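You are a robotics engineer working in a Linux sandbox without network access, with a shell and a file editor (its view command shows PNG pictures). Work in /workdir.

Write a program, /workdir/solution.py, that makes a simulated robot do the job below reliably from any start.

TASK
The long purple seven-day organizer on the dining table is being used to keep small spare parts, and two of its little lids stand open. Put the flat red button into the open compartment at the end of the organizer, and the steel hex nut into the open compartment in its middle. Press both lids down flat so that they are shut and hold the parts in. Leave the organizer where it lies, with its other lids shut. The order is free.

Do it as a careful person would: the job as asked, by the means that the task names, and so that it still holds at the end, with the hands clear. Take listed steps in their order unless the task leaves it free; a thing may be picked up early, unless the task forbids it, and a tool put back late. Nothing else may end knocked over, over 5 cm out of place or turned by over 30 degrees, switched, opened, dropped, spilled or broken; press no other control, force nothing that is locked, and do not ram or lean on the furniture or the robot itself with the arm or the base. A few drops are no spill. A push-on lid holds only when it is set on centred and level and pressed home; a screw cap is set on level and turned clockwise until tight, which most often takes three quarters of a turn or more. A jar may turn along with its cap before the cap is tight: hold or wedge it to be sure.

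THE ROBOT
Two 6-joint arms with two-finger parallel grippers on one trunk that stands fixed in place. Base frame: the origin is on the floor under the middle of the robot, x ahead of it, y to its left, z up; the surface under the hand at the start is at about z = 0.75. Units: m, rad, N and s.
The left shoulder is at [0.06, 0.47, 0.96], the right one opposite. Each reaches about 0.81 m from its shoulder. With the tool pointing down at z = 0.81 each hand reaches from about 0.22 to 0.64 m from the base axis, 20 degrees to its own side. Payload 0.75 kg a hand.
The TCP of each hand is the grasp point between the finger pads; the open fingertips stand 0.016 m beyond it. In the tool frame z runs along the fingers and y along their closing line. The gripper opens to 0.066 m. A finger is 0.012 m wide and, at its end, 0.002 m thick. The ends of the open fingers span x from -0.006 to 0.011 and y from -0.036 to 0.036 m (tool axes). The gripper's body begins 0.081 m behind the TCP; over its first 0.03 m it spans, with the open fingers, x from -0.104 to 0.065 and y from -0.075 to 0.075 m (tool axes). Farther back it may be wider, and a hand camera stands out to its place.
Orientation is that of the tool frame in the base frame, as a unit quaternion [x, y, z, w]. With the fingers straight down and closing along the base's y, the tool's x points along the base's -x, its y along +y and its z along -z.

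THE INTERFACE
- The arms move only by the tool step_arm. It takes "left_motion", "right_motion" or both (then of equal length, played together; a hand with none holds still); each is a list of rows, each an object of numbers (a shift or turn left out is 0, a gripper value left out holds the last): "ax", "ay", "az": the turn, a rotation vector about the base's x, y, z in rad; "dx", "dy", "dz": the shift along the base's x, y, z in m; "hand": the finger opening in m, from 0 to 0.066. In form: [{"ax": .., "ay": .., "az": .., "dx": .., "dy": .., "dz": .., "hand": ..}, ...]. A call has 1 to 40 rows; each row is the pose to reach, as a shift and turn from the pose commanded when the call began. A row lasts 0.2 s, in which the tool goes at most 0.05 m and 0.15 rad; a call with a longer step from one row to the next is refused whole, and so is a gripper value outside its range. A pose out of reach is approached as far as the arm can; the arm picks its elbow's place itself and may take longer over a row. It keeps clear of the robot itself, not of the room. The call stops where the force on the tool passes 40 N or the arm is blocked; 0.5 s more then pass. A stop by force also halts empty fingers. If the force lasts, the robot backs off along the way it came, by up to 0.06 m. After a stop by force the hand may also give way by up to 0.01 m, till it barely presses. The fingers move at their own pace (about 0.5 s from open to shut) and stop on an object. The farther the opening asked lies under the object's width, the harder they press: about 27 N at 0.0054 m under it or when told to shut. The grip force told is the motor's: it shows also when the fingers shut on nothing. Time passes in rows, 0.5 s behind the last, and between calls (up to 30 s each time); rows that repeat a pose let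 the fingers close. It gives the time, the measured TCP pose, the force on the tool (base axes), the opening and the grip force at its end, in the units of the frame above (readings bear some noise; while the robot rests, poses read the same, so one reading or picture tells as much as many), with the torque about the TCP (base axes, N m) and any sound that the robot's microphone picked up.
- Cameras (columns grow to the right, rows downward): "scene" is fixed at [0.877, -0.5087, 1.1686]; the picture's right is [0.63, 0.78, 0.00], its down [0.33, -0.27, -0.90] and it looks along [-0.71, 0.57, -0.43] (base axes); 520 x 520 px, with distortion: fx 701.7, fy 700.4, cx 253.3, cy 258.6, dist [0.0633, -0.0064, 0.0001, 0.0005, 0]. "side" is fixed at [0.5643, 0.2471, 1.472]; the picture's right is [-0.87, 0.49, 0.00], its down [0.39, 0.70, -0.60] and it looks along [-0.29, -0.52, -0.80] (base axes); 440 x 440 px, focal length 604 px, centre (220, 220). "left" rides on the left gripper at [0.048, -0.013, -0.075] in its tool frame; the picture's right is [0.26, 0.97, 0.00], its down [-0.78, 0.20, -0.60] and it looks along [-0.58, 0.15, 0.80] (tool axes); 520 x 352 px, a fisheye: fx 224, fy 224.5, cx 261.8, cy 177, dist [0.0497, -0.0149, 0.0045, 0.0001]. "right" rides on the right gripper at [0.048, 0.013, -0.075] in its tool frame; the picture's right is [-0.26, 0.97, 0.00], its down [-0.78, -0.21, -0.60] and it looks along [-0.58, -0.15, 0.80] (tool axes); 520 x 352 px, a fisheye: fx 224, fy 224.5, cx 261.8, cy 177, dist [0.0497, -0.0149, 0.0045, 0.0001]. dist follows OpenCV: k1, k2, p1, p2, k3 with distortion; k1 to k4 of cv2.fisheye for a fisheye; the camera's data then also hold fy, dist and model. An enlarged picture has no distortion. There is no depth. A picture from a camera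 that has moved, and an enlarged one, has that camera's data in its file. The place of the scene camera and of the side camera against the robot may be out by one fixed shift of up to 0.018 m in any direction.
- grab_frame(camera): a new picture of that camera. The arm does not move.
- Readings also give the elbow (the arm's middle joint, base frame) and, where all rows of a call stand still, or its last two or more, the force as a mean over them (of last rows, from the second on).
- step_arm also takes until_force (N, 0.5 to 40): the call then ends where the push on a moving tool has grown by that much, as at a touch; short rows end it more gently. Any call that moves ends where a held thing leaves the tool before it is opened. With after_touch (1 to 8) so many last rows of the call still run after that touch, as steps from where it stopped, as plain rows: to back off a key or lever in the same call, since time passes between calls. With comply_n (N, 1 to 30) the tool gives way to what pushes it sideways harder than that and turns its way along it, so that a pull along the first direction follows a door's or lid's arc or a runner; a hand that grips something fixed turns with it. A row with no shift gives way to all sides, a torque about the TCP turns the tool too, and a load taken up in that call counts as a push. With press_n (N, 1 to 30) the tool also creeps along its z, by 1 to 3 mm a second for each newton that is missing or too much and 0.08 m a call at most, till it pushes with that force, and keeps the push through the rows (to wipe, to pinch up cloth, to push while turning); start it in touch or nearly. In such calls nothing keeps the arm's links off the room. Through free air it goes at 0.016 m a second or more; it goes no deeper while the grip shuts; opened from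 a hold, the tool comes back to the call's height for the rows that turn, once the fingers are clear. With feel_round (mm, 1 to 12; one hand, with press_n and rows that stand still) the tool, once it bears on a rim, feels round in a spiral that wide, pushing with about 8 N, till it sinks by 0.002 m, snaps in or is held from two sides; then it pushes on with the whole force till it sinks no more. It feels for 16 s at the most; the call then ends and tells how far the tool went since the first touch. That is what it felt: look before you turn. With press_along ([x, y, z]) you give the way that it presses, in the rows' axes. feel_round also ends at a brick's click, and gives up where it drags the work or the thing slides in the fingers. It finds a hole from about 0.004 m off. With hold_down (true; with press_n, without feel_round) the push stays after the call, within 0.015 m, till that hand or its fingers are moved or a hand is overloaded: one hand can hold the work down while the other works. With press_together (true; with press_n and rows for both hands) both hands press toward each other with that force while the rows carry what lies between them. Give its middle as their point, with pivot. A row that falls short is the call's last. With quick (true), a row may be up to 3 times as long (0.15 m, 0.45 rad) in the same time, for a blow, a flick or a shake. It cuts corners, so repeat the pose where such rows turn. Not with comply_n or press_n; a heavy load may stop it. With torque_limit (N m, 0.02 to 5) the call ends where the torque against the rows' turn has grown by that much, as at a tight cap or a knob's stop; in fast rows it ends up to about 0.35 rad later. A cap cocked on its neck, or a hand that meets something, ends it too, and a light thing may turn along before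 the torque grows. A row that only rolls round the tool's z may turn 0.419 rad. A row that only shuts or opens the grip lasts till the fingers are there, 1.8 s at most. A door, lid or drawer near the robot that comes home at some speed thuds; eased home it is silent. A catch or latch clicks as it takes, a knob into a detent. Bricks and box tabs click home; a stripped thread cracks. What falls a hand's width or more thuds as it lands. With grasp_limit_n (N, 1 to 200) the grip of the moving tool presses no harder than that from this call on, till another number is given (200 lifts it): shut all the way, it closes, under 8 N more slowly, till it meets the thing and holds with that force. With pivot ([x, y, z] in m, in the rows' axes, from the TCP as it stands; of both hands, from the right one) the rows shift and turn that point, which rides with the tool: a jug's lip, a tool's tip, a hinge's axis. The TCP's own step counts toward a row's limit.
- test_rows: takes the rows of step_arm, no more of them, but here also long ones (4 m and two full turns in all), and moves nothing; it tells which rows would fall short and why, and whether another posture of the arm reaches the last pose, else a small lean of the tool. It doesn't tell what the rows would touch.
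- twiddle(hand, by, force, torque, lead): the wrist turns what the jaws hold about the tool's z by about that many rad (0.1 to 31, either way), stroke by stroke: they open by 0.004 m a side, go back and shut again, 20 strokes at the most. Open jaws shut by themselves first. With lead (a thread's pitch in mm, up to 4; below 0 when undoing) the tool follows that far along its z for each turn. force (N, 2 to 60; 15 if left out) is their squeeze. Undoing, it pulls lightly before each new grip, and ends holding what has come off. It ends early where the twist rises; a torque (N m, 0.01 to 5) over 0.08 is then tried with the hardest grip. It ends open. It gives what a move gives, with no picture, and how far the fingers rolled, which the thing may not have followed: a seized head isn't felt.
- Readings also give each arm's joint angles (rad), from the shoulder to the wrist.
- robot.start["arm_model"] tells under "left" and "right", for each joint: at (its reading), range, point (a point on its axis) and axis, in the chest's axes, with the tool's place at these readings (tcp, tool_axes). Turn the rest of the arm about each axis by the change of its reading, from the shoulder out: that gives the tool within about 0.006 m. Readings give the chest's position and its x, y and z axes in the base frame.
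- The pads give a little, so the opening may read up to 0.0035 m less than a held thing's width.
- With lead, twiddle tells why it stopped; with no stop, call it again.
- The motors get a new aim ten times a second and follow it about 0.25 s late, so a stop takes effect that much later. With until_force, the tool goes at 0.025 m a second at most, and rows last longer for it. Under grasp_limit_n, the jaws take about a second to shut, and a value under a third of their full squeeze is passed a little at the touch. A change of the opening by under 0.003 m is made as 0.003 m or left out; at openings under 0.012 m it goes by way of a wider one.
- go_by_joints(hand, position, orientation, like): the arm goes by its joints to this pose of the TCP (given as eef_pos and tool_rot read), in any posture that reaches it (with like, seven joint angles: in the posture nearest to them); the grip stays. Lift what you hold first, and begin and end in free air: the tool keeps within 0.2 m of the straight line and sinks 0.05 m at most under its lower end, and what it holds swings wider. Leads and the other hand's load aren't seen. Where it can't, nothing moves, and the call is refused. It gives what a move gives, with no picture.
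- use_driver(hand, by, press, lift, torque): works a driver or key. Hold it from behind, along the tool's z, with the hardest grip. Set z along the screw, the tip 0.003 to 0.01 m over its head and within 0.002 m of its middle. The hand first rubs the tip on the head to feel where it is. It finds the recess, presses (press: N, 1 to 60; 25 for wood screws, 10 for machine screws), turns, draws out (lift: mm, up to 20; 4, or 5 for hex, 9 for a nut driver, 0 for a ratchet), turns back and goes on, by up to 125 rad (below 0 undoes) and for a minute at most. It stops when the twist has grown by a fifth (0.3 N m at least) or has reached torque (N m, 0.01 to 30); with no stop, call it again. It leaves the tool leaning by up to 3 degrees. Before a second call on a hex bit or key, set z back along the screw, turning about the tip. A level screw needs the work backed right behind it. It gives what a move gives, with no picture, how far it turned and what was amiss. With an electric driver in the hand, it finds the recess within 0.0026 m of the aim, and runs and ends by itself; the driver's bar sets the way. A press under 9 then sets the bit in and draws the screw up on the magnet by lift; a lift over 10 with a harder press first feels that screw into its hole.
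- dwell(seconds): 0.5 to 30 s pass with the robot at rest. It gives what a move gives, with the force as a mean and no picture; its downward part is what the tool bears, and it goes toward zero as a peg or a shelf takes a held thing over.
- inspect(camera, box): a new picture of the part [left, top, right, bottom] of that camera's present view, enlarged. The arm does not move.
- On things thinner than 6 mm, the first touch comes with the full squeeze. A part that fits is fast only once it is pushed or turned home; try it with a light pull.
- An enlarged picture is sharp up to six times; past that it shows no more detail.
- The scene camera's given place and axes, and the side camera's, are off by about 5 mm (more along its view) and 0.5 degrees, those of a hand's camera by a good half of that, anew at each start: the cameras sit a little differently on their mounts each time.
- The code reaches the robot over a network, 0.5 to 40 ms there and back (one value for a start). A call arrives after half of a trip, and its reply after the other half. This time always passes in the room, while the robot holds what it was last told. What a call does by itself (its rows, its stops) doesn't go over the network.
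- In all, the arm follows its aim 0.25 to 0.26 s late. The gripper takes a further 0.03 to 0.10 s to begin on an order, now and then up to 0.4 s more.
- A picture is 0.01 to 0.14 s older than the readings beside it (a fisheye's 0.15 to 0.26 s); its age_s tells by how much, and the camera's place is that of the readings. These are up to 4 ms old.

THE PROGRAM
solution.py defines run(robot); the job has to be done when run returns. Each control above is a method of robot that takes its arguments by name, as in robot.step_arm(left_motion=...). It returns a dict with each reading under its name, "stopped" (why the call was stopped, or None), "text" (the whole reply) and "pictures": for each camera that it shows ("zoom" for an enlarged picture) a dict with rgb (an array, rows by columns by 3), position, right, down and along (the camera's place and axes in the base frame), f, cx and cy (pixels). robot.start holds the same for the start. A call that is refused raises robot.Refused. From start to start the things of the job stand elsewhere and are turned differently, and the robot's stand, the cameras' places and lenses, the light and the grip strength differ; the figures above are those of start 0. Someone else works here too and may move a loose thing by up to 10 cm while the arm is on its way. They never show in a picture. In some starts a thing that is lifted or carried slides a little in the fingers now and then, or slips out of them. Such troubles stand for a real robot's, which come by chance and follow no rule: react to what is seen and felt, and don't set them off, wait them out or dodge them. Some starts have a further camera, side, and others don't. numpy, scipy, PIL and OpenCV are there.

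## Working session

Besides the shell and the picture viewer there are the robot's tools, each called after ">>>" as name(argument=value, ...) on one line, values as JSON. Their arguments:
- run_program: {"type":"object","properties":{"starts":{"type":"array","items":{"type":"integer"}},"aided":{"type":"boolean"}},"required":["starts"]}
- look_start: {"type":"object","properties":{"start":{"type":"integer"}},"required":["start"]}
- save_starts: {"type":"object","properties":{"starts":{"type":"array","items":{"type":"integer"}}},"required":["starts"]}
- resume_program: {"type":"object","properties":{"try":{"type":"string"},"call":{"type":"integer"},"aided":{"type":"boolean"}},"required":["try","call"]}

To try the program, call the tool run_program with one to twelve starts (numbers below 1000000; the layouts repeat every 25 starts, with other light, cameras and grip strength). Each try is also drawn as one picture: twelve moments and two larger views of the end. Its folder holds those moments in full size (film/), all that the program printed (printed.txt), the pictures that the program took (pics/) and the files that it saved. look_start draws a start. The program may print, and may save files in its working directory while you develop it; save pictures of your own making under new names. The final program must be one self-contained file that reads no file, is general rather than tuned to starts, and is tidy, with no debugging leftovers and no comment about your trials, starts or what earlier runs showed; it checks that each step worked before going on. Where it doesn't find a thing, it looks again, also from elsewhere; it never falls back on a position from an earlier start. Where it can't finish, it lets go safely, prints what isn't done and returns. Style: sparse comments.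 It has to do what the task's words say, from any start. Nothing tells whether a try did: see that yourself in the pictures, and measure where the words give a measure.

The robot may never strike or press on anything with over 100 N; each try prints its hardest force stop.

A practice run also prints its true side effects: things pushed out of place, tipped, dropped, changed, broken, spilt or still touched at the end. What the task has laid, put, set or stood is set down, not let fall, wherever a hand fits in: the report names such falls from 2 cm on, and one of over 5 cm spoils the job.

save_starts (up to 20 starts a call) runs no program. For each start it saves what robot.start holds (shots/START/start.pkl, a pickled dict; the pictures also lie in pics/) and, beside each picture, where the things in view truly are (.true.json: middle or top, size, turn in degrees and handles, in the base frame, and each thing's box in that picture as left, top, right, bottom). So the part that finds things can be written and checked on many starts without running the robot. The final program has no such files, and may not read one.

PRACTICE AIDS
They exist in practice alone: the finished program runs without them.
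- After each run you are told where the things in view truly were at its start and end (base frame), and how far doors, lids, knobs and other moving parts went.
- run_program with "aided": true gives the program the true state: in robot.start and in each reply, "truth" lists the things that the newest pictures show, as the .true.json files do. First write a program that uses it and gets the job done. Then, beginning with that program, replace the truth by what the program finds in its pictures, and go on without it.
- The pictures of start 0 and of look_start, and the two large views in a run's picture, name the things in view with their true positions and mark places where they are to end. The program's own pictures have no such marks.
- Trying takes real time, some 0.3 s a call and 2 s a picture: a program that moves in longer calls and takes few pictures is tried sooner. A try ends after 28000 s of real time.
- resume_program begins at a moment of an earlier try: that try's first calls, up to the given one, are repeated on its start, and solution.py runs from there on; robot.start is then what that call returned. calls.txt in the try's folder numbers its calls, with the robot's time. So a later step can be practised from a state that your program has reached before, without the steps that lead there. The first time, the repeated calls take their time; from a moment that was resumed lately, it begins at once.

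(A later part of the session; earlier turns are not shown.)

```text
truly, at the start (base frame, m): lost button middle [0.457, 0.068, 0.752], turned 57.0 degrees; sunday cell of the evening pill organizer top [0.497, 0.018, 0.752], turned -90.0 degrees; hex nut middle [0.43, -0.208, 0.755], turned 18.0 degrees; wednesday cell of the evening pill organizer top [0.497, -0.09, 0.752], turned -90.0 degrees; sunday lid of the evening pill organizer middle [0.532, 0.018, 0.802], turned to 110.0 degrees (shut 0.0, open 110.0); wednesday lid of the evening pill organizer middle [0.532, -0.09, 0.802], turned to 110.0 degrees (shut 0.0, open 110.0); friday lid of the evening pill organizer middle [0.492, -0.162, 0.776], turned to -0.0 degrees (shut 0.0, open 110.0); saturday lid of the evening pill organizer middle [0.492, -0.198, 0.776], turned to -0.0 degrees (shut 0.0, open 110.0); thursday lid of the evening pill organizer middle [0.492, -0.126, 0.776], turned to -0.0 degrees (shut 0.0, open 110.0); monday lid of the evening pill organizer middle [0.492, -0.018, 0.776], turned to -0.0 degrees (shut 0.0, open 110.0); tuesday lid of the evening pill organizer middle [0.492, -0.054, 0.776], turned to -0.0 degrees (shut 0.0, open 110.0); evening pill organizer middle [0.497, -0.09, 0.762], turned -90.0 degrees; fork middle [0.487, -0.37, 0.752], turned 0.0 degrees
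truly, at the end (base frame, m): lost button middle [0.497, 0.017, 0.755], turned 4.0 degrees; sunday cell of the evening pill organizer top [0.495, 0.019, 0.752], turned -90.0 degrees; hex nut middle [0.495, -0.088, 0.758], turned 60.0 degrees; wednesday cell of the evening pill organizer top [0.495, -0.089, 0.752], turned -90.0 degrees; sunday lid of the evening pill organizer middle [0.49, 0.019, 0.776], turned to -0.0 degrees (shut 0.0, open 110.0); wednesday lid of the evening pill organizer middle [0.49, -0.089, 0.776], turned to -0.0 degrees (shut 0.0, open 110.0); saturday lid of the evening pill organizer middle [0.489, -0.197, 0.776], turned to -0.0 degrees (shut 0.0, open 110.0); fork middle [0.487, -0.37, 0.752], turned 0.0 degrees; friday lid of the evening pill organizer middle [0.489, -0.161, 0.776], turned to -0.0 degrees (shut 0.0, open 110.0); thursday lid of the evening pill organizer middle [0.489, -0.125, 0.776], turned to -0.0 degrees (shut 0.0, open 110.0); evening pill organizer middle [0.495, -0.089, 0.762], turned -90.0 degrees; tuesday lid of the evening pill organizer middle [0.49, -0.053, 0.776], turned to -0.0 degrees (shut 0.0, open 110.0); dinner plate middle [0.547, -0.57, 0.763], turned -90.0 degrees; monday lid of the evening pill organizer middle [0.49, -0.017, 0.776], turned to -0.0 degrees (shut 0.0, open 110.0); bunch of keys middle [0.67, 0.25, 0.753], turned -90.0 degrees
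truly, parts that move: sunday lid of the evening pill organizer turns from 0 (shut) to 110 (open) degrees: 110 at the start, -0 to 110 on the way, -0 at the end; wednesday lid of the evening pill organizer turns from 0 (shut) to 110 (open) degrees: 110 at the start, -0 to 110 on the way, -0 at the end; friday lid of the evening pill organizer turns from 0 (shut) to 110 (open) degrees: -0 at the start, -0 to -0 on the way, -0 at the end; saturday lid of the evening pill organizer turns from 0 (shut) to 110 (open) degrees: -0 at the start, -0 to -0 on the way, -0 at the end; thursday lid of the evening pill organizer turns from 0 (shut) to 110 (open) degrees: -0 at the start, -0 to -0 on the way, -0 at the end; monday lid of the evening pill organizer turns from 0 (shut) to 110 (open) degrees: -0 at the start, -0 to -0 on the way, -0 at the end; tuesday lid of the evening pill organizer turns from 0 (shut) to 110 (open) degrees: -0 at the start, -0 to -0 on the way, -0 at the end
A step failed: the red button is not where it was seen

start 121: the program ran to its end; ended at 146 s after 125 calls; force stops 0; side effects: none; picture: runs/017_start121/film.png
truly, at the start (base frame, m): lost button middle [0.457, 0.006, 0.752], turned -122.0 degrees; sunday cell of the evening pill organizer top [0.51, 0.036, 0.752], turned -90.0 degrees; hex nut middle [0.378, -0.264, 0.755], turned 173.0 degrees; wednesday cell of the evening pill organizer top [0.51, -0.072, 0.752], turned -90.0 degrees; sunday lid of the evening pill organizer middle [0.545, 0.036, 0.802], turned to 110.0 degrees (shut 0.0, open 110.0); wednesday lid of the evening pill organizer middle [0.545, -0.072, 0.802], turned to 110.0 degrees (shut 0.0, open 110.0); saturday lid of the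 evening pill organizer middle [0.505, -0.18, 0.776], turned to -0.0 degrees (shut 0.0, open 110.0); friday lid of the evening pill organizer middle [0.505, -0.144, 0.776], turned to -0.0 degrees (shut 0.0, open 110.0); thursday lid of the evening pill organizer middle [0.505, -0.108, 0.776], turned to -0.0 degrees (shut 0.0, open 110.0); monday lid of the evening pill organizer middle [0.505, 0.0, 0.776], turned to -0.0 degrees (shut 0.0, open 110.0); tuesday lid of the evening pill organizer middle [0.505, -0.036, 0.776], turned to -0.0 degrees (shut 0.0, open 110.0); evening pill organizer middle [0.51, -0.072, 0.762], turned -90.0 degrees; fork middle [0.5, -0.352, 0.752], turned 0.0 degrees; bunch of keys middle [0.62, 0.3, 0.753], turned -90.0 degrees; apple middle [0.703, -0.072, 0.788], turned -91.0 degrees
truly, at the end (base frame, m): lost button middle [0.509, 0.032, 0.755], turned 170.0 degrees; sunday cell of the evening pill organizer top [0.506, 0.036, 0.752], turned -90.0 degrees; hex nut middle [0.509, -0.071, 0.758], turned -121.0 degrees; wednesday cell of the evening pill organizer top [0.506, -0.072, 0.752], turned -90.0 degrees; sunday lid of the evening pill organizer middle [0.501, 0.036, 0.776], turned to -0.0 degrees (shut 0.0, open 110.0); wednesday lid of the evening pill organizer middle [0.501, -0.072, 0.776], turned to -0.0 degrees (shut 0.0, open 110.0); fork middle [0.5, -0.352, 0.752], turned 0.0 degrees; saturday lid of the evening pill organizer middle [0.502, -0.18, 0.776], turned to -0.0 degrees (shut 0.0, open 110.0); friday lid of the evening pill organizer middle [0.502, -0.144, 0.776], turned to -0.0 degrees (shut 0.0, open 110.0); thursday lid of the evening pill organizer middle [0.502, -0.108, 0.776], turned to -0.0 degrees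 (shut 0.0, open 110.0); evening pill organizer middle [0.506, -0.072, 0.762], turned -90.0 degrees; bunch of keys middle [0.62, 0.3, 0.753], turned -90.0 degrees; tuesday lid of the evening pill organizer middle [0.501, -0.036, 0.776], turned to -0.0 degrees (shut 0.0, open 110.0); sausage middle [0.561, -0.55, 0.767]; dinner plate middle [0.56, -0.552, 0.763], turned -90.0 degrees; monday lid of the evening pill organizer middle [0.501, 0.0, 0.776], turned to -0.0 degrees (shut 0.0, open 110.0)
truly, parts that move: sunday lid of the evening pill organizer turns from 0 (shut) to 110 (open) degrees: 110 at the start, -0 to 110 on the way, -0 at the end; wednesday lid of the evening pill organizer turns from 0 (shut) to 110 (open) degrees: 110 at the start, -0 to 110 on the way, -0 at the end; saturday lid of the evening pill organizer turns from 0 (shut) to 110 (open) degrees: -0 at the start, -0 to -0 on the way, -0 at the end; friday lid of the evening pill organizer turns from 0 (shut) to 110 (open) degrees: -0 at the start, -0 to -0 on the way, -0 at the end; thursday lid of the evening pill organizer turns from 0 (shut) to 110 (open) degrees: -0 at the start, -0 to -0 on the way, -0 at the end; monday lid of the evening pill organizer turns from 0 (shut) to 110 (open) degrees: -0 at the start, -0 to -0 on the way, -0 at the end; tuesday lid of the evening pill organizer turns from 0 (shut) to 110 (open) degrees: -0 at the start, -0 to -0 on the way, -0 at the end

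start 123: the program ran to its end; ended at 142 s after 126 calls; force stops 0; side effects: none; picture: runs/017_start123/film.png
truly, at the start (base frame, m): lost button middle [0.484, 0.118, 0.752], turned 10.0 degrees; sunday cell of the evening pill organizer top [0.51, 0.038, 0.752], turned -90.0 degrees; hex nut middle [0.373, -0.16, 0.755], turned -179.0 degrees; wednesday cell of the evening pill organizer top [0.51, -0.07, 0.752], turned -90.0 degrees; sunday lid of the evening pill organizer middle [0.545, 0.038, 0.802], turned to 110.0 degrees (shut 0.0, open 110.0); wednesday lid of the evening pill organizer middle [0.545, -0.07, 0.802], turned to 110.0 degrees (shut 0.0, open 110.0); monday lid of the evening pill organizer middle [0.505, 0.002, 0.776], turned to -0.0 degrees (shut 0.0, open 110.0); tuesday lid of the evening pill organizer middle [0.505, -0.034, 0.776], turned to -0.0 degrees (shut 0.0, open 110.0); thursday lid of the evening pill organizer middle [0.505, -0.106, 0.776], turned to -0.0 degrees (shut 0.0, open 110.0); friday lid of the evening pill organizer middle [0.505, -0.142, 0.776], turned to -0.0 degrees (shut 0.0, open 110.0); saturday lid of the evening pill organizer middle [0.505, -0.178, 0.776], turned to -0.0 degrees (shut 0.0, open 110.0); evening pill organizer middle [0.51, -0.07, 0.762], turned -90.0 degrees
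truly, at the end (base frame, m): lost button middle [0.509, 0.037, 0.755], turned -40.0 degrees; sunday cell of the evening pill organizer top [0.506, 0.04, 0.752], turned -90.0 degrees; hex nut middle [0.508, -0.068, 0.758], turned -117.0 degrees; wednesday cell of the evening pill organizer top [0.506, -0.068, 0.752], turned -90.0 degrees; sunday lid of the evening pill organizer middle [0.501, 0.04, 0.776], turned to -0.0 degrees (shut 0.0, open 110.0); wednesday lid of the evening pill organizer middle [0.501, -0.068, 0.776], turned to -0.0 degrees (shut 0.0, open 110.0); fork middle [0.5, -0.35, 0.752], turned 0.0 degrees; saturday lid of the evening pill organizer middle [0.501, -0.176, 0.776], turned to -0.0 degrees (shut 0.0, open 110.0); friday lid of the evening pill organizer middle [0.501, -0.14, 0.776], turned to -0.0 degrees (shut 0.0, open 110.0); thursday lid of the evening pill organizer middle [0.501, -0.104, 0.776], turned to -0.0 degrees (shut 0.0, open 110.0); bunch of keys middle [0.62, 0.3, 0.753], turned -90.0 degrees; evening pill organizer middle [0.506, -0.068, 0.762], turned -90.0 degrees; dinner plate middle [0.56, -0.55, 0.763], turned -90.0 degrees; tuesday lid of the evening pill organizer middle [0.501, -0.032, 0.776], turned to -0.0 degrees (shut 0.0, open 110.0); monday lid of the evening pill organizer middle [0.501, 0.004, 0.776], turned to -0.0 degrees (shut 0.0, open 110.0)
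truly, parts that move: sunday lid of the evening pill organizer turns from 0 (shut) to 110 (open) degrees: 110 at the start, 0 to 110 on the way, -0 at the end; wednesday lid of the evening pill organizer turns from 0 (shut) to 110 (open) degrees: 110 at the start, -0 to 110 on the way, -0 at the end; monday lid of the evening pill organizer turns from 0 (shut) to 110 (open) degrees: -0 at the start, -0 to -0 on the way, -0 at the end; tuesday lid of the evening pill organizer turns from 0 (shut) to 110 (open) degrees: -0 at the start, -0 to -0 on the way, -0 at the end; thursday lid of the evening pill organizer turns from 0 (shut) to 110 (open) degrees: -0 at the start, -0 to -0 on the way, -0 at the end; friday lid of the evening pill organizer turns from 0 (shut) to 110 (open) degrees: -0 at the start, -0 to -0 on the way, -0 at the end; saturday lid of the evening pill organizer turns from 0 (shut) to 110 (open) degrees: -0 at the start, -0 to -0 on the way, -0 at the end

start 145: the program ran to its end; ended at 150 s after 125 calls; force stops 0; side effects: none; picture: runs/017_start145/film.png
truly, at the start (base frame, m): lost button middle [0.457, 0.068, 0.752], turned 57.0 degrees; sunday cell of the evening pill organizer top [0.497, 0.018, 0.752], turned -90.0 degrees; hex nut middle [0.43, -0.208, 0.755], turned 18.0 degrees; wednesday cell of the evening pill organizer top [0.497, -0.09, 0.752], turned -90.0 degrees; sunday lid of the evening pill organizer middle [0.532, 0.018, 0.802], turned to 110.0 degrees (shut 0.0, open 110.0); wednesday lid of the evening pill organizer middle [0.532, -0.09, 0.802], turned to 110.0 degrees (shut 0.0, open 110.0); monday lid of the evening pill organizer middle [0.492, -0.018, 0.776], turned to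 -0.0 degrees (shut 0.0, open 110.0); tuesday lid of the evening pill organizer middle [0.492, -0.054, 0.776], turned to -0.0 degrees (shut 0.0, open 110.0); evening pill organizer middle [0.497, -0.09, 0.762], turned -90.0 degrees; thursday lid of the evening pill organizer middle [0.492, -0.126, 0.776], turned to -0.0 degrees (shut 0.0, open 110.0); friday lid of the evening pill organizer middle [0.492, -0.162, 0.776], turned to -0.0 degrees (shut 0.0, open 110.0); saturday lid of the evening pill organizer middle [0.492, -0.198, 0.776], turned to -0.0 degrees (shut 0.0, open 110.0); bunch of keys middle [0.67, 0.25, 0.753], turned -90.0 degrees
truly, at the end (base frame, m): lost button middle [0.498, 0.012, 0.755], turned 16.0 degrees; sunday cell of the evening pill organizer top [0.494, 0.016, 0.752], turned -90.0 degrees; hex nut middle [0.496, -0.091, 0.758], turned 120.0 degrees; wednesday cell of the evening pill organizer top [0.494, -0.092, 0.752], turned -90.0 degrees; sunday lid of the evening pill organizer middle [0.489, 0.016, 0.776], turned to -0.0 degrees (shut 0.0, open 110.0); wednesday lid of the evening pill organizer middle [0.489, -0.092, 0.776], turned to -0.0 degrees (shut 0.0, open 110.0); fork middle [0.487, -0.37, 0.752], turned 0.0 degrees; saturday lid of the evening pill organizer middle [0.489, -0.2, 0.776], turned to -0.0 degrees (shut 0.0, open 110.0); friday lid of the evening pill organizer middle [0.489, -0.164, 0.776], turned to -0.0 degrees (shut 0.0, open 110.0); thursday lid of the evening pill organizer middle [0.489, -0.128, 0.776], turned to -0.0 degrees (shut 0.0, open 110.0); evening pill organizer middle [0.494, -0.092, 0.762], turned -90.0 degrees; tuesday lid of the evening pill organizer middle [0.489, -0.056, 0.776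], turned to -0.0 degrees (shut 0.0, open 110.0); sausage middle [0.548, -0.568, 0.767]; dinner plate middle [0.547, -0.57, 0.763], turned -90.0 degrees; monday lid of the evening pill organizer middle [0.489, -0.02, 0.776], turned to -0.0 degrees (shut 0.0, open 110.0); bunch of keys middle [0.67, 0.25, 0.753], turned -90.0 degrees
truly, parts that move: sunday lid of the evening pill organizer turns from 0 (shut) to 110 (open) degrees: 110 at the start, -0 to 110 on the way, -0 at the end; wednesday lid of the evening pill organizer turns from 0 (shut) to 110 (open) degrees: 110 at the start, -0 to 110 on the way, -0 at the end; monday lid of the evening pill organizer turns from 0 (shut) to 110 (open) degrees: -0 at the start, -0 to -0 on the way, -0 at the end; tuesday lid of the evening pill organizer turns from 0 (shut) to 110 (open) degrees: -0 at the start, -0 to -0 on the way, -0 at the end; thursday lid of the evening pill organizer turns from 0 (shut) to 110 (open) degrees: -0 at the start, -0 to -0 on the way, -0 at the end; friday lid of the evening pill organizer turns from 0 (shut) to 110 (open) degrees: -0 at the start, -0 to -0 on the way, -0 at the end; saturday lid of the evening pill organizer turns from 0 (shut) to 110 (open) degrees: -0 at the start, -0 to -0 on the way, -0 at the end
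```

```bash
cd /workdir; ls runs | tail -30; cmp solution.py runs/017_start101/solution.py && echo same; wc solution.py; ls runs/017_start118; cat runs/017_start118/printed.txt; grep -n -i "stop\|force" runs/017_start118/calls.txt | head -40
```

```text
012_start19
012_start20
012_start21
012_start22
012_start23
012_start24
013_start20
014_start15
014_start17
014_start19
014_start2
015_start15
015_start19
015_start2
015_start22
016_start15
016_start19
016_start8
017_start101
017_start104
017_start107
017_start110
017_start112
017_start113
017_start114
017_start118
017_start120
017_start121
017_start123
017_start145
same
 1400  8169 64005 solution.py
calls.txt
film
film.png
pics
printed.txt
solution.py
A step failed: the right arm was stopped: stopped in row 3 (right hand): the force on the tool passed its limit at 40 N (the readings are from after the stop); the commanded pose is now the measured one
```

```bash
cd /workdir; cat runs/017_start107/printed.txt; echo ----; cat runs/017_start107/calls.txt | cut -c1-200 | head -120
```

```text
A step failed: the red button is not where it was seen
A step failed: the organizer was not seen where it was expected
----
1 0.0 s grab_frame
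2 4.5 s step_arm
3 7.4 s step_arm
4 7.4 s inspect
5 7.5 s grab_frame
6 8.7 s inspect
7 12.2 s step_arm
8 12.2 s inspect
9 12.3 s inspect
10 13.7 s step_arm
11 15.8 s step_arm
12 17.1 s step_arm
13 19.5 s step_arm
14 19.5 s grab_frame
15 20.1 s inspect
16 22.9 s step_arm
17 22.9 s inspect
18 23.1 s inspect
19 24.9 s step_arm
20 24.9 s inspect
21 25.0 s inspect
22 26.6 s step_arm
23 27.7 s step_arm
24 29.2 s step_arm
25 30.4 s step_arm
26 30.4 s inspect
27 31.9 s step_arm
28 33.5 s step_arm
29 33.5 s inspect
30 37.1 s step_arm
31 37.1 s grab_frame
32 38.2 s inspect
33 39.6 s step_arm
34 39.6 s inspect
35 42.0 s step_arm
36 42.0 s inspect
37 42.1 s inspect
38 43.3 s step_arm
39 44.4 s step_arm
40 45.5 s step_arm
41 45.5 s inspect
42 45.6 s inspect
43 47.0 s step_arm
44 48.1 s step_arm
45 48.1 s inspect
46 48.2 s inspect
47 49.6 s step_arm
48 49.6 s inspect
49 49.7 s inspect
50 51.3 s step_arm
51 53.6 s step_arm
52 53.6 s inspect
53 57.7 s step_arm
54 57.7 s grab_frame
55 60.2 s step_arm
56 60.2 s inspect
57 62.0 s step_arm
58 62.1 s inspect
59 65.7 s step_arm
60 65.7 s inspect
61 67.1 s step_arm
62 67.1 s inspect
63 68.6 s step_arm
64 69.7 s step_arm
65 70.8 s step_arm
66 71.9 s step_arm
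67 72.0 s inspect
68 74.6 s step_arm
69 74.6 s inspect
70 77.0 s step_arm
71 77.0 s grab_frame
72 78.2 s inspect
73 78.3 s inspect
74 78.3 s inspect
75 78.7 s inspect
76 78.9 s inspect
77 79.1 s inspect
78 81.0 s step_arm
79 81.0 s grab_frame
80 82.1 s inspect
81 86.8 s step_arm
82 90.4 s step_arm
83 90.4 s inspect
84 90.5 s inspect
85 90.7 s inspect
86 92.8 s step_arm
87 92.8 s inspect
88 93.3 s inspect
89 94.8 s step_arm
90 95.9 s step_arm
91 97.3 s step_arm
92 98.4 s step_arm
93 98.4 s inspect
94 100.1 s step_arm
95 101.6 s step_arm
96 101.6 s inspect
97 105.8 s step_arm
98 105.8 s grab_frame
99 106.7 s inspect
100 108.8 s step_arm
101 110.1 s step_arm
102 113.3 s step_arm
103 113.3 s inspect
104 114.7 s step_arm
105 116.2 s step_arm
106 117.3 s step_arm
107 118.9 s step_arm
108 121.2 s step_arm
109 121.2 s grab_frame
110 124.2 s step_arm
111 124.2 s grab_frame
112 125.4 s inspect
113 130.3 s step_arm
114 135.1 s step_arm
115 135.1 s inspect
116 135.8 s inspect
117 137.9 s step_arm
118 137.9 s inspect
119 138.0 s inspect
120 139.4 s step_arm
```

View /workdir/runs/017_start118/film.png

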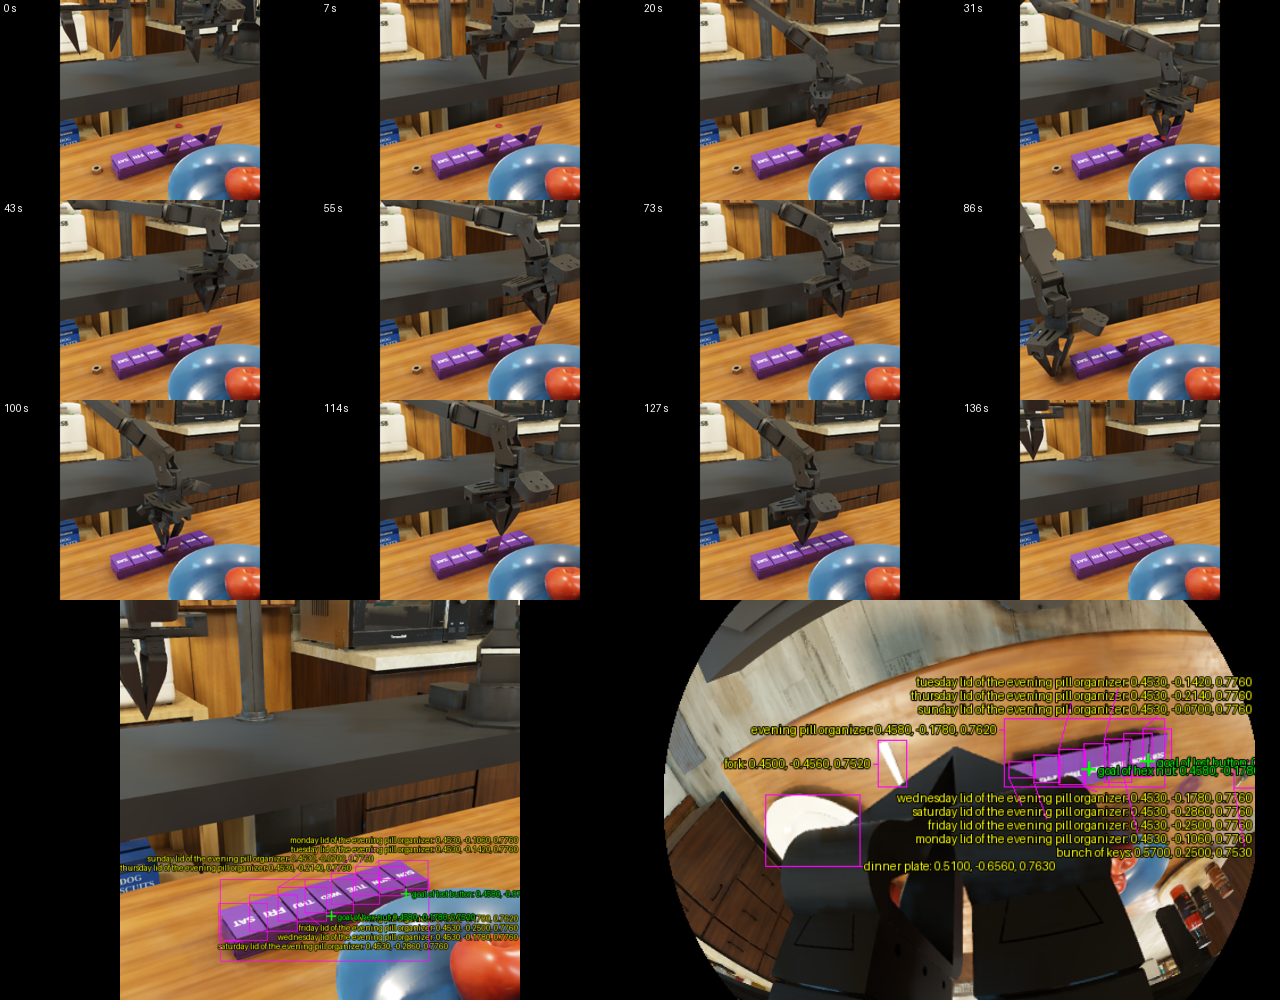

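```bash
cd /workdir; cat runs/017_start118/calls.txt | tr '\n' ';'; echo; ls runs/017_start118/pics | tr '\n' ' '; ls runs/017_start118/film
```

```text
1 0.0 s grab_frame;2 4.6 s step_arm;3 7.4 s step_arm;4 7.4 s inspect;5 7.4 s grab_frame;6 8.0 s inspect;7 11.9 s step_arm;8 11.9 s inspect;9 12.0 s inspect;10 13.8 s step_arm;11 13.8 s inspect;12 13.9 s inspect;13 15.5 s step_arm;14 16.8 s step_arm;15 17.9 s step_arm;16 17.9 s inspect;17 19.5 s step_arm;18 21.0 s step_arm;19 21.0 s inspect;20 23.6 s step_arm;21 23.6 s grab_frame;22 24.0 s inspect;23 25.6 s step_arm;24 25.6 s inspect;25 28.0 s step_arm;26 28.0 s inspect;27 28.1 s inspect;28 29.2 s step_arm;29 29.2 s inspect;30 29.3 s inspect;31 30.6 s step_arm;32 31.8 s step_arm;33 32.9 s step_arm;34 32.9 s inspect;35 33.4 s inspect;36 34.8 s step_arm;37 34.8 s inspect;38 35.4 s inspect;39 36.7 s step_arm;40 39.0 s step_arm;41 39.0 s inspect;42 43.3 s step_arm;43 43.3 s grab_frame;44 45.8 s step_arm;45 45.8 s inspect;46 47.0 s step_arm;47 48.3 s step_arm;48 49.6 s step_arm;49 51.1 s step_arm;50 52.7 s step_arm;51 52.7 s grab_frame;52 55.2 s step_arm;53 55.2 s inspect;54 57.0 s step_arm;55 57.0 s inspect;56 60.7 s step_arm;57 60.7 s inspect;58 62.1 s step_arm;59 63.2 s step_arm;60 64.3 s step_arm;61 64.3 s inspect;62 65.7 s step_arm;63 66.8 s step_arm;64 68.0 s step_arm;65 69.1 s step_arm;66 70.2 s step_arm;67 70.2 s inspect;68 72.8 s step_arm;69 72.8 s inspect;70 75.4 s step_arm;71 75.4 s grab_frame;72 76.6 s inspect;73 79.7 s step_arm;74 79.7 s inspect;75 79.8 s inspect;76 81.7 s step_arm;77 81.7 s inspect;78 81.8 s inspect;79 83.4 s step_arm;80 84.5 s step_arm;81 85.8 s step_arm;82 87.0 s step_arm;83 87.0 s inspect;84 88.6 s step_arm;85 90.1 s step_arm;86 90.2 s inspect;87 94.6 s step_arm;88 94.6 s grab_frame;89 95.0 s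 inspect;90 96.4 s step_arm;91 96.4 s inspect;92 98.8 s step_arm;93 98.8 s inspect;94 98.9 s inspect;95 100.0 s step_arm;96 100.0 s inspect;97 100.1 s inspect;98 101.5 s step_arm;99 101.5 s inspect;100 101.6 s inspect;101 103.2 s step_arm;102 103.2 s inspect;103 103.2 s inspect;104 104.8 s step_arm;105 107.1 s step_arm;106 107.1 s inspect;107 111.5 s step_arm;108 111.5 s grab_frame;109 113.8 s step_arm;110 113.8 s inspect;111 115.7 s step_arm;112 115.7 s inspect;113 119.1 s step_arm;114 119.1 s inspect;115 120.5 s step_arm;116 120.5 s inspect;117 122.6 s step_arm;118 123.7 s step_arm;119 124.8 s step_arm;120 125.9 s step_arm;121 127.0 s step_arm;122 128.2 s step_arm;123 129.3 s step_arm;124 129.3 s inspect;125 132.6 s step_arm;126 132.6 s inspect;127 136.0 s step_arm;
000_left.json 000_left.png 000_right.json 000_right.png 000_scene.json 000_scene.png 000_side.json 000_side.png 001_scene.json 001_scene.png 005_zoom.json 005_zoom.png 006_right.json 006_right.png 007_zoom.json 007_zoom.png 009_zoom.json 009_zoom.png 010_zoom.json 010_zoom.png 013_zoom.json 013_zoom.png 014_zoom.json 014_zoom.png 018_zoom.json 018_zoom.png 022_zoom.json 022_zoom.png 024_right.json 024_right.png 025_zoom.json 025_zoom.png 028_zoom.json 028_zoom.png 030_zoom.json 030_zoom.png 031_zoom.json 031_zoom.png 033_zoom.json 033_zoom.png 034_zoom.json 034_zoom.png 039_zoom.json 039_zoom.png 040_zoom.json 040_zoom.png 042_zoom.json 042_zoom.png 043_zoom.json 043_zoom.png 047_zoom.json 047_zoom.png 050_right.json 050_right.png 052_zoom.json 052_zoom.png 059_right.json 059_right.png 062_zoom.json 062_zoom.png 064_zoom.json 064_zoom.png 067_zoom.json 067_zoom.png 071_zoom.json 071_zoom.png 078_zoom.json 078_zoom.png 081_zoom.json 081_zoom.png 083_right.json 083_right.png 084_zoom.json 084_zoom.png 087_zoom.json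 087_zoom.png 088_zoom.json 088_zoom.png 090_zoom.json 090_zoom.png 091_zoom.json 091_zoom.png 097_zoom.json 097_zoom.png 100_zoom.json 100_zoom.png 103_right.json 103_right.png 104_zoom.json 104_zoom.png 106_zoom.json 106_zoom.png 108_zoom.json 108_zoom.png 109_zoom.json 109_zoom.png 112_zoom.json 112_zoom.png 113_zoom.json 113_zoom.png 115_zoom.json 115_zoom.png 116_zoom.json 116_zoom.png 118_zoom.json 118_zoom.png 119_zoom.json 119_zoom.png 123_zoom.json 123_zoom.png 125_right.json 125_right.png 128_zoom.json 128_zoom.png 130_zoom.json 130_zoom.png 132_zoom.json 132_zoom.png 135_zoom.json 135_zoom.png 144_zoom.json 144_zoom.png 146_zoom.json 146_zoom.png 00_0s.png
01_7s.png
02_20s.png
03_31s.png
04_43s.png
05_55s.png
06_73s.png
07_86s.png
08_100s.png
09_114s.png
10_127s.png
11_136s.png
```

```bash
cd /workdir; sed -n 1,480p solution.py
```

```text
"""Puts the button and the nut into the pill organizer and presses both lids shut.

The hand cameras measure the fingertips against the organizer and the parts; the arm's own
readings only bridge the short moves between two looks.
"""
import copy
import functools
import itertools

import cv2
import numpy as np
from scipy.spatial.transform import Rotation

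MM = 1e-3
DEG = np.pi / 180
CLOCK = np.arange(12) * 30 * DEG
UP = np.array([0.0, 0.0, 1.0])
DOWN = np.diag([-1.0, 1.0, -1.0])
TABLE_Z = 0.75
TIP = np.array([4.0, 0.0, 16.0]) * MM  # middle of the fingertips, from the TCP
WIDE_OPEN = 0.066

# Organizer frame: origin under its middle, x toward the hinges, y along the row of cells.
PITCH = 36 * MM
HINGE = np.array([24.0, 0.0, 25.0]) * MM
LID_OPEN = 110.0
LID_TOP = 27.3 * MM
CELL_FLOOR = 2 * MM
MIDDLE = 3

inv = np.linalg.inv
norm = np.linalg.norm


class Trouble(Exception):
    """A step did not work; it may be tried again."""


# ---------------------------------------------------------------- geometry

def turn(v):
    return cv2.Rodrigues(np.asarray(v, float))[0]


def pose(R=np.eye(3), p=(0, 0, 0)):
    T = np.eye(4)
    T[:3, :3], T[:3, 3] = R, p
    return T


def shifted(T, d):
    return pose(T[:3, :3], T[:3, 3] + d)


def twist(x):
    return pose(turn(x[3:]), x[:3])


def untwist(T):
    return np.r_[T[:3, 3], Rotation.from_matrix(T[:3, :3]).as_rotvec()]


def gap(A, B):
    """Shift and turn from pose A to pose B, in the outer frame's axes."""
    return np.r_[B[:3, 3] - A[:3, 3], untwist(B @ inv(A))[3:]]


def between(A, B, t):
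    d = gap(A, B) * t
    return pose(turn(d[3:]) @ A[:3, :3], A[:3, 3] + d[:3])


def apply(T, X):
    return np.asarray(X) @ T[:3, :3].T + T[:3, 3]


def slopes(f, x, h=1e-5):
    y = f(x)
    return y, np.array([(f(x + d) - y) / h for d in h * np.eye(len(x))]).T


# A solid is a convex body of eight corners, ordered like those of box().
FACES = np.array([(0, 1, 3, 2), (4, 6, 7, 5), (0, 4, 5, 1), (2, 3, 7, 6), (0, 2, 6, 4), (1, 5, 7, 3)])
TOP_FACE = 5
EDGES = [(a, a + s, [i for i, f in enumerate(FACES) if a in f and a + s in f])
         for a in range(8) for s in (1, 2, 4) if not a & s]


def box(xs, ys, zs):
    return np.array([[x, y, z] for x in xs for y in ys for z in zs], float) * MM


def planes(solid):
    F = solid[FACES]
    n = np.cross(F[:, 2] - F[:, 0], F[:, 3] - F[:, 1])
    n *= (np.sign(((F.mean(1) - solid.mean(0)) * n).sum(1)) / norm(n, axis=1))[:, None]
    return n, (n * F.mean(1)).sum(1)


def hidden(solids, eye, X, reach=1.0, grow=-0.1 * MM):
    """Which rays from the eye through X meet a solid within reach times their length."""
    hit = np.zeros(len(X), bool)
    for solid in solids:
        n, d = planes(solid)
        along = (X - eye) @ n.T
        t = (d + grow - n @ eye) / np.where(np.abs(along) < 1e-12, 1e-12, along)
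        hit |= np.where(along < 0, t, 0).max(1) < np.where(along >= 0, t, reach).min(1).clip(max=reach)
    return hit


def wire(solid, step):
    return np.vstack([np.linspace(solid[a], solid[b], int(norm(solid[b] - solid[a]) / step) + 2)
                      for a, b, _ in EDGES])


def clearance(planed, X):
    """Least distance of the points X[..., n, 3] from solids given by their planes."""
    return np.min([(X @ n.T - d).max(-1).min(-1) for n, d in planed], axis=0)


def finger_pair(opening, low, high):
    """Two mirrored solids between sections (height, x from, x to, y from, y to), in the tip frame."""
    return [np.array([[s[1 + i], side * (opening / 2 / MM + s[3 + k]), -s[0]]
                      for i in (0, 1) for k in (0, 1) for s in (low, high)]) * MM for side in (-1, 1)]


def blades(opening):
    return finger_pair(opening, (0, -5, 5, -0.09, 1.67), (48, -22.04, 14.41, 4.61, 23.22))


def fingers(opening):
    return (blades(opening) + finger_pair(opening, (48, -22, 15, 4, 24), (100, -34, 22, 6, 32))
            + finger_pair(opening, (54, -28, 24, 5, 28), (76, -32, 27, 6, 31)))


GRIPPER_BODY = [box((-32, 61), (-75, 75), (-127, -97)), box((-108, -32), (-25, 25), (-145, -97))]


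def cell_middle(cell):
    return np.array([0.0, (cell - MIDDLE) * PITCH, 0.0])


def lid(cell, angle):
    flat = box((-33.7, 23.8), (-16.8, 16.8), (24.9, 27.0)) - HINGE
    return flat @ turn([0, angle * DEG, 0]).T + HINGE + cell_middle(cell)


def organizer(lids):
    return [box((-23.9, 23.9), (-127.4, 127.4), (0, 23.3))] + [lid(k, a) for k, a in enumerate(lids)]


def walls():
    return ([box((x, x + 3), (-127.5, 127.5), (-10, 24)) for x in (-24, 21)]
            + [box((-24, 24), (y - 1.5, y + 1.5), (-10, 24)) for y in range(-126, 127, 36)])


# ---------------------------------------------------------------- pictures

class View:
    def __init__(self, picture):
        self.lens = picture
        self.rgb = cv2.GaussianBlur(np.asarray(picture['rgb'], np.float32), (0, 0), 0.8)
        axes = np.c_[picture['right'], picture['down'], picture['along']]
        self.pose = pose(Rotation.from_matrix(axes).as_matrix(), picture['position'])
        self.screens = []  # solids in front of the lens, in the camera's frame

    @property
    def eye(self):
        return self.pose[:3, 3]

    def pixels(self, X):
        """Picture points of points in the camera's frame."""
        c = self.lens
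        xy = X[..., :2] / np.maximum(X[..., 2:], 1e-4)
        r = norm(xy, axis=-1, keepdims=True) + 1e-9
        if c.get('model') == 'fisheye':
            a = np.arctan(r)
            xy = xy * a / r * (1 + sum(k * a ** (2 * i + 2) for i, k in enumerate(c['dist'])))
        elif 'dist' in c:
            r = np.minimum(r, 1)
            xy = xy * (1 + c['dist'][0] * r ** 2 + c['dist'][1] * r ** 4)
        return xy * [c['f'], c.get('fy', c['f'])] + [c['cx'] - 0.5, c['cy'] - 0.5]

    def shows(self, X, margin=3):
        uv = self.pixels(X)
        seen = ((uv > margin) & (uv < np.array(self.rgb.shape[1::-1]) - 1 - margin)).all(-1)
        seen &= X[..., 2] > np.maximum(0.02, 0.5 * norm(X, axis=-1))
        seen[seen] = ~hidden(self.screens, np.zeros(3), X[seen], grow=1.2 * MM)
        return seen

    def plan(self, middle, half, step):
        """Top view of the level square about middle: colours, what is seen of it, its points."""
        s = np.arange(-half, half + step / 2, step)
        X = middle + np.stack(np.meshgrid(s, s, [0.0], indexing='ij'), -1)[:, :, 0]
        C = apply(inv(self.pose), X)
        return sample(self.rgb, self.pixels(C)), self.shows(C), X


def sample(image, uv):
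    uv = uv.clip(-1e4, 1e4).astype(np.float32)
    return cv2.remap(image, uv[..., 0], uv[..., 1], cv2.INTER_LINEAR, borderMode=cv2.BORDER_REPLICATE)


def purple(rgb):
    return (np.minimum(rgb[..., 2], 1.6 * rgb[..., 0]) - rgb[..., 1]) / (rgb.sum(-1) + 25)


def red(rgb):
    r, g, b = np.moveaxis(rgb, -1, 0)
    return np.minimum(r - 2 * g + b, 2 * (r - b)).clip(0) / (r + g + b + 25)


def tint(rgb):
    """Brightness and two colour differences, so that shade counts less than colour."""
    r, g, b = np.moveaxis(np.log(rgb + 20), -1, 0)
    return np.stack([(r + g + b) / 4, r - b, r - 2 * g + b], -1)


def outline(solids, eye, step):
    """Points on the solids' contours and upper edges: place, direction, outward side, flags."""
    rows = []
    for index, V in enumerate(solids):
        n, d = planes(V)
        facing = n @ eye > d
        for a, b, (f, g) in EDGES:
            contour, upper = facing[f] != facing[g], TOP_FACE in (f, g)
            if contour or (upper and facing[f]):
                e = V[b] - V[a]
                count = max(1, int(norm(e) / step))
                out = np.cross(e, V[a] - eye)
                out *= np.sign(out @ (V[a] - (V if contour else V[1::2]).mean(0))) / norm(out)
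                t = (np.arange(count)[:, None] + 0.5) / count
                rows.append(np.c_[V[a] + t * e, np.tile(np.r_[e / norm(e), out, index, contour, upper], (count, 1))])
    return np.vstack(rows)


def edge_normals(view, to_camera, P):
    uv, ahead, outward = (view.pixels(apply(to_camera, P[:, :3] + 1e-4 * d)) for d in (0, P[:, 3:6], P[:, 6:9]))
    n = (ahead - uv)[:, ::-1] * [1, -1]
    return uv, n * (np.sign(((outward - uv) * n).sum(1)) / (norm(n, axis=1) + 1e-12))[:, None]


def find_edges(image, uv, n, reach, least):
    """How far along n the image falls most steeply (a colour image: changes most), and whether it does."""
    s = np.arange(-reach - 2.0, reach + 3)
    line = uv[:, None] + s[:, None] * n[:, None]
    profile = sum(sample(image, line + k * (n[:, ::-1] * [1, -1])[:, None]) for k in (-1.5, 0, 1.5)) / 3
    g = profile[:, :-2] - profile[:, 2:]
    if g.ndim == 3:
        g = norm(g, axis=2)
    peak = (g[:, 1:-1] >= g[:, :-2]) & (g[:, 1:-1] >= g[:, 2:])
    k = np.argmax(np.where(peak, g[:, 1:-1], -1) * (1 - 0.4 * (s[2:-2] / reach) ** 2), 1)
    i = np.arange(len(uv))
    a, b, c = g[i, k], g[i, k + 1], g[i, k + 2]
    return s[k + 2] + 0.5 * (a - c) / np.minimum(a - 2 * b + c, -1e-9), peak[i, k] & (b > least)


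def align(view, to_camera, x, spread, reaches, points, measure, weight=0.1, slack=1.5):
    """Moves a model, to_camera(x), onto the picture's edges.

    Gives x, its covariance, the share of edge points that agree, and their number.
    """
    prior = np.diag(1 / np.square(spread))
    for reach in reaches:
        P = points(x, reach)
        if len(P) < 16:
            return x, inv(prior), 0.0, 0
        uv, n = edge_normals(view, to_camera(x), P)
        offset, found = measure(P, uv, n, reach)
        X, goal, n = P[found, :3], (uv + offset[:, None] * n)[found], n[found]
        scale = max(reach / 2.5, 1.0)
        for _ in range(4):
            r, J = slopes(lambda x: ((view.pixels(apply(to_camera(x), X)) - goal) * n).sum(1), x)
            w = weight / scale ** 2 / (1 + (r / scale) ** 2) ** 2
            H = J.T @ (J * w[:, None]) + prior
            x = x - np.linalg.solve(H, J.T @ (w * r) + prior @ x)
    agree = int((np.abs(r) < slack).sum())
    return x, inv(H), agree / len(P), agree


def fit_mount(view, mount, opening):
    """The camera's pose in the tip frame, from the outline of the fingers."""
    dark = -np.log(view.rgb.max(-1) + 10)

    def to_camera(x):
        return inv(mount @ twist(x))

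    def points(x, reach):
        P = outline(blades(opening), inv(to_camera(x))[:3, 3], 0.7 * MM)
        return P[(P[:, 10] > 0) & (P[:, 2] > -0.03) & view.shows(apply(to_camera(x), P[:, :3]))]

    def measure(P, uv, n, reach):
        return find_edges(dark, uv, n, reach, 0.12) if reach > 3 else find_edges(view.rgb, uv, n, reach, 10)

    x, _, share, _ = align(view, to_camera, np.zeros(6), [3 * MM] * 3 + [0.3 * DEG] * 3,
                           (40, 24, 14, 8, 4, 3), points, measure, weight=0.3, slack=1.0)
    return mount @ twist(x), share


def fit_organizer(view, frame, mount, lids, spread, reaches=(18, 12, 8, 6, 4, 3)):
    """Corrects frame, which carries the camera at mount and is given in the organizer's frame."""
    solids = organizer(lids)
    colour, light = purple(view.rgb), np.log(view.rgb.sum(-1) + 30)
    shut = np.r_[False, np.asarray(lids) < 5]

    def to_camera(x):
        return inv(frame @ twist(x) @ mount)

    def points(x, reach):
        eye = inv(to_camera(x))[:3, 3]
        P = outline(solids, eye, 2 * MM)
        C = apply(to_camera(x), P[:, :3])
        P = P[view.shows(C) & ~hidden(view.screens, np.zeros(3), C, 3, 1.2 * MM) & ~hidden(solids, eye, P[:, :3])]
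        for d in (0.4 * MM, 2.5 * MM):
            P[:, 10] *= ~hidden(solids, eye, P[:, :3] + d * P[:, 6:9], 3)
        return P[(P[:, 10] > 0) | ((P[:, 11] > 0) & shut[P[:, 9].astype(int)] & (reach <= 6))]

    def measure(P, uv, n, reach):
        offset, found = find_edges(colour, uv, n, reach, 0.04)
        if reach <= 3:
            extra, sharp = find_edges(view.rgb, uv + offset[:, None] * n, n, 1, 6)
            offset = offset + np.where(sharp, extra, 0)
        inner = P[:, 10] == 0
        if inner.any():
            offset[inner], found[inner] = find_edges(light, uv[inner], n[inner], reach, 0.12)
        return offset, found

    x, cov, share, count = align(view, to_camera, np.zeros(6), spread, reaches, points, measure)
    return frame @ twist(x), cov, share, count


def spot_organizer(view, middle, half, yaws, lid_sets):
    """Rough places of the organizer in a picture, best first, as (pose, lids)."""
    step = 2 * MM
    rgb, seen, X = view.plan(middle + LID_TOP * UP, half, step)
    colour = purple(rgb)
    at = np.unravel_index(np.argmax(cv2.blur((colour - 0.05).clip(0, 0.15) * seen, (31, 31))), seen.shape)
    near = tuple(slice(max(0, i - 130), i + 130) for i in at)
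    score = (np.clip((colour - 0.02) / 0.05, -1, 1) * seen)[near].astype(np.float32)
    about, X, found = X[at] - LID_TOP * UP, X[near], []
    for lids in lid_sets:
        for yaw in yaws:
            R, stencil = turn(yaw * UP), np.zeros((181, 181), np.float32)
            for solid in organizer(lids):
                rays = solid @ R.T + about - view.eye
                flat = view.eye + rays * (X[0, 0, 2] - view.eye[2]) / np.minimum(rays[:, 2:], -0.01) - about
                cv2.fillConvexPoly(stencil, cv2.convexHull(np.round(flat[:, 1::-1] / step + 90).astype(np.int32)), 1)
            match = cv2.filter2D(score, -1, stencil, borderType=cv2.BORDER_CONSTANT)
            at = np.unravel_index(np.argmax(match), match.shape)
            found.append((match[at], pose(R, X[at] - LID_TOP * UP), lids))
    found.sort(key=lambda f: -f[0])
    return [f[1:] for f in found[:4] if f[0] > 300]


class Shape:
    """One way for a part to lie. The frame stands under its middle, with x across a pair of flats."""
    width = height = 0.0
    least = 0.0  # fingers that shut farther than this do not hold it
    period = 0  # degrees from one flat to the next; 0 where there are none
    colour, faintest = staticmethod(tint), 0.04

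    def prism(self, angles, radius):
        return np.array([[radius * np.cos(a), radius * np.sin(a), z] for z in (0, self.height) for a in angles])

    def rim(self):
        return self.prism(np.arange(16) * np.pi / 8, self.width / 2)

    def polygon(self, corners, width, side, count):
        """Points on a regular polygon on the top: place, direction, outward side."""
        rows = []
        for a in np.arange(corners) * 2 * np.pi / corners:
            out, along = np.array([np.cos(a), np.sin(a), 0]), np.array([-np.sin(a), np.cos(a), 0])
            rows += [np.r_[(out + t * along) * width / 2 + self.height * UP, along, side * out]
                     for t in np.linspace(-0.78, 0.78, count) * np.tan(np.pi / corners)]
        return np.array(rows)

    @staticmethod
    def standing_out(face, around):
        """High where the face's samples agree with each other and differ from those around."""
        top = np.mean(face, 0)
        return np.sort(norm(top - around, axis=-1), 0)[1:7].mean(0) - 1.5 * norm(face - top, axis=-1).mean(0)

    def spot(self, view, middle, half):
        """Likely poses on the level square about middle, best first, as (score, pose)."""
        step = (0.5 if half < 0.05 else 1.0) * MM
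        rgb, seen, X = view.plan(middle + self.height * UP, half + 0.016, step)
        image = cv2.GaussianBlur(self.colour(rgb), (0, 0), 0.5 * MM / step)

        def at(radius, a):
            return np.roll(image, (-round(radius * np.cos(a) / step), -round(radius * np.sin(a) / step)), (0, 1))

        border = int(0.016 / step)
        usable = np.pad(seen[border:-border, border:-border], border)
        usable &= cv2.blur(seen.astype(np.float32), (int(self.width / step),) * 2) > 0.8
        best, found = np.where(usable, self.score(at), 0), []
        while len(found) < 4 and best.max() > 0.04:
            near = norm(X - X[np.unravel_index(np.argmax(best), best.shape)], axis=-1) < self.width * 0.7
            peak = X[near & (best > 0.7 * best.max())].mean(0)
            found.append((float(best.max()), pose(p=peak - self.height * UP)))
            best[near] = 0
        return found

    def refine(self, view, P, uv, n, offset, found, reach, size):
        return offset

    def fit(self, view, place, shift, tilt, cover):
        """Corrects the pose by the edges; shift and tilt are its doubt, cover are solids that may hide edges."""
        colour = self.colour(view.rgb)
        size = view.lens['f'] * MM / norm(place[:3, 3] - view.eye)

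        def to_camera(x):
            return inv(view.pose) @ place @ twist(x)

        def points(x, reach):
            P = self.edges(inv(to_camera(x))[:3, 3])
            return P[view.shows(apply(to_camera(x), P[:, :3]))
                     & ~hidden(cover, view.eye, apply(place @ twist(x), P[:, :3]), grow=0.5 * MM)]

        def measure(P, uv, n, reach):
            offset, found = find_edges(colour, uv, n, reach, self.faintest)
            return self.refine(view, P, uv, n, offset, found, reach, size), found

        spread = [shift] * 3 + [tilt] * 2 + [0.15 if self.period else 1e-4]
        reaches = [max(3, round(r * size)) for r in (2.2, 2.2, 1.5, 1.0, 1.0, 0.8)]
        x, _, share, count = align(view, to_camera, np.zeros(6), spread, reaches, points, measure,
                                   weight=0.3, slack=max(1.0, 0.35 * size))
        return place @ twist(x), share, count


class Button(Shape):
    width, height, least = 21.2 * MM, 4 * MM, 15 * MM
    colour, faintest = staticmethod(red), 0.015

    def edges(self, eye):
        a = np.arange(64) * np.pi / 32
        out = np.c_[np.cos(a), np.sin(a), 0 * a]
        z = np.where(out @ eye > self.width / 2, 0.7 * MM, self.height - 0.7 * MM)
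        return np.c_[out * (self.width / 2 - 0.1 * MM) + z[:, None] * UP, np.cross(UP, out), out]

    def score(self, at):
        contrast = [at(self.width / 2 - 2.5 * MM, a) - at(self.width / 2 + 3 * MM, a) for a in CLOCK]
        return 2 * np.sort(contrast, 0)[1:7].mean(0)

    def refine(self, view, P, uv, n, offset, found, reach, size):
        if reach > 3:
            return offset
        extra, sharp = find_edges(view.rgb, uv + offset[:, None] * n, n, 1, 6)
        return offset + np.where(sharp, extra, 0)


class LyingNut(Shape):
    width, height, least, period = 19 * MM, 10 * MM, 13 * MM, 60
    hole = 10 * MM

    def rim(self):
        return self.prism(CLOCK[1::2], self.width / 2 / np.cos(30 * DEG))

    def edges(self, eye):
        return np.vstack([self.polygon(6, self.width, 1, 8), self.polygon(6, self.hole, -1, 4)])

    def score(self, at):
        beside = (self.width / 2 + 1.7 * MM, self.hole / 2 - 1.7 * MM)
        return np.max([self.standing_out([at((self.width + self.hole) / 4, a) for a in yaw + CLOCK],
                                         [at(r, a) for a in yaw + CLOCK[::2] for r in beside])
                       for yaw in np.arange(0, 60, 15) * DEG], 0)

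    def refine(self, view, P, uv, n, offset, found, reach, size):
        """A bright top spreads over both of its edges alike."""
        inner = found & ((P[:, :3] * P[:, 6:9]).sum(1) < 0)
        if min(inner.sum(), (found & ~inner).sum()) <= 8:
            return offset
        spill = np.average([np.median(offset[inner]), np.median(offset[found & ~inner])],
                           weights=[self.width, self.hole])
        return offset - np.clip(spill, -0.5 * size, 0.9 * size)


class StandingNut(Shape):
    """Known by the nearly square flat on top; its other sides only mirror what is around."""
    width, height, least, period = 22 * MM, 19 * MM, 5 * MM, 180
```

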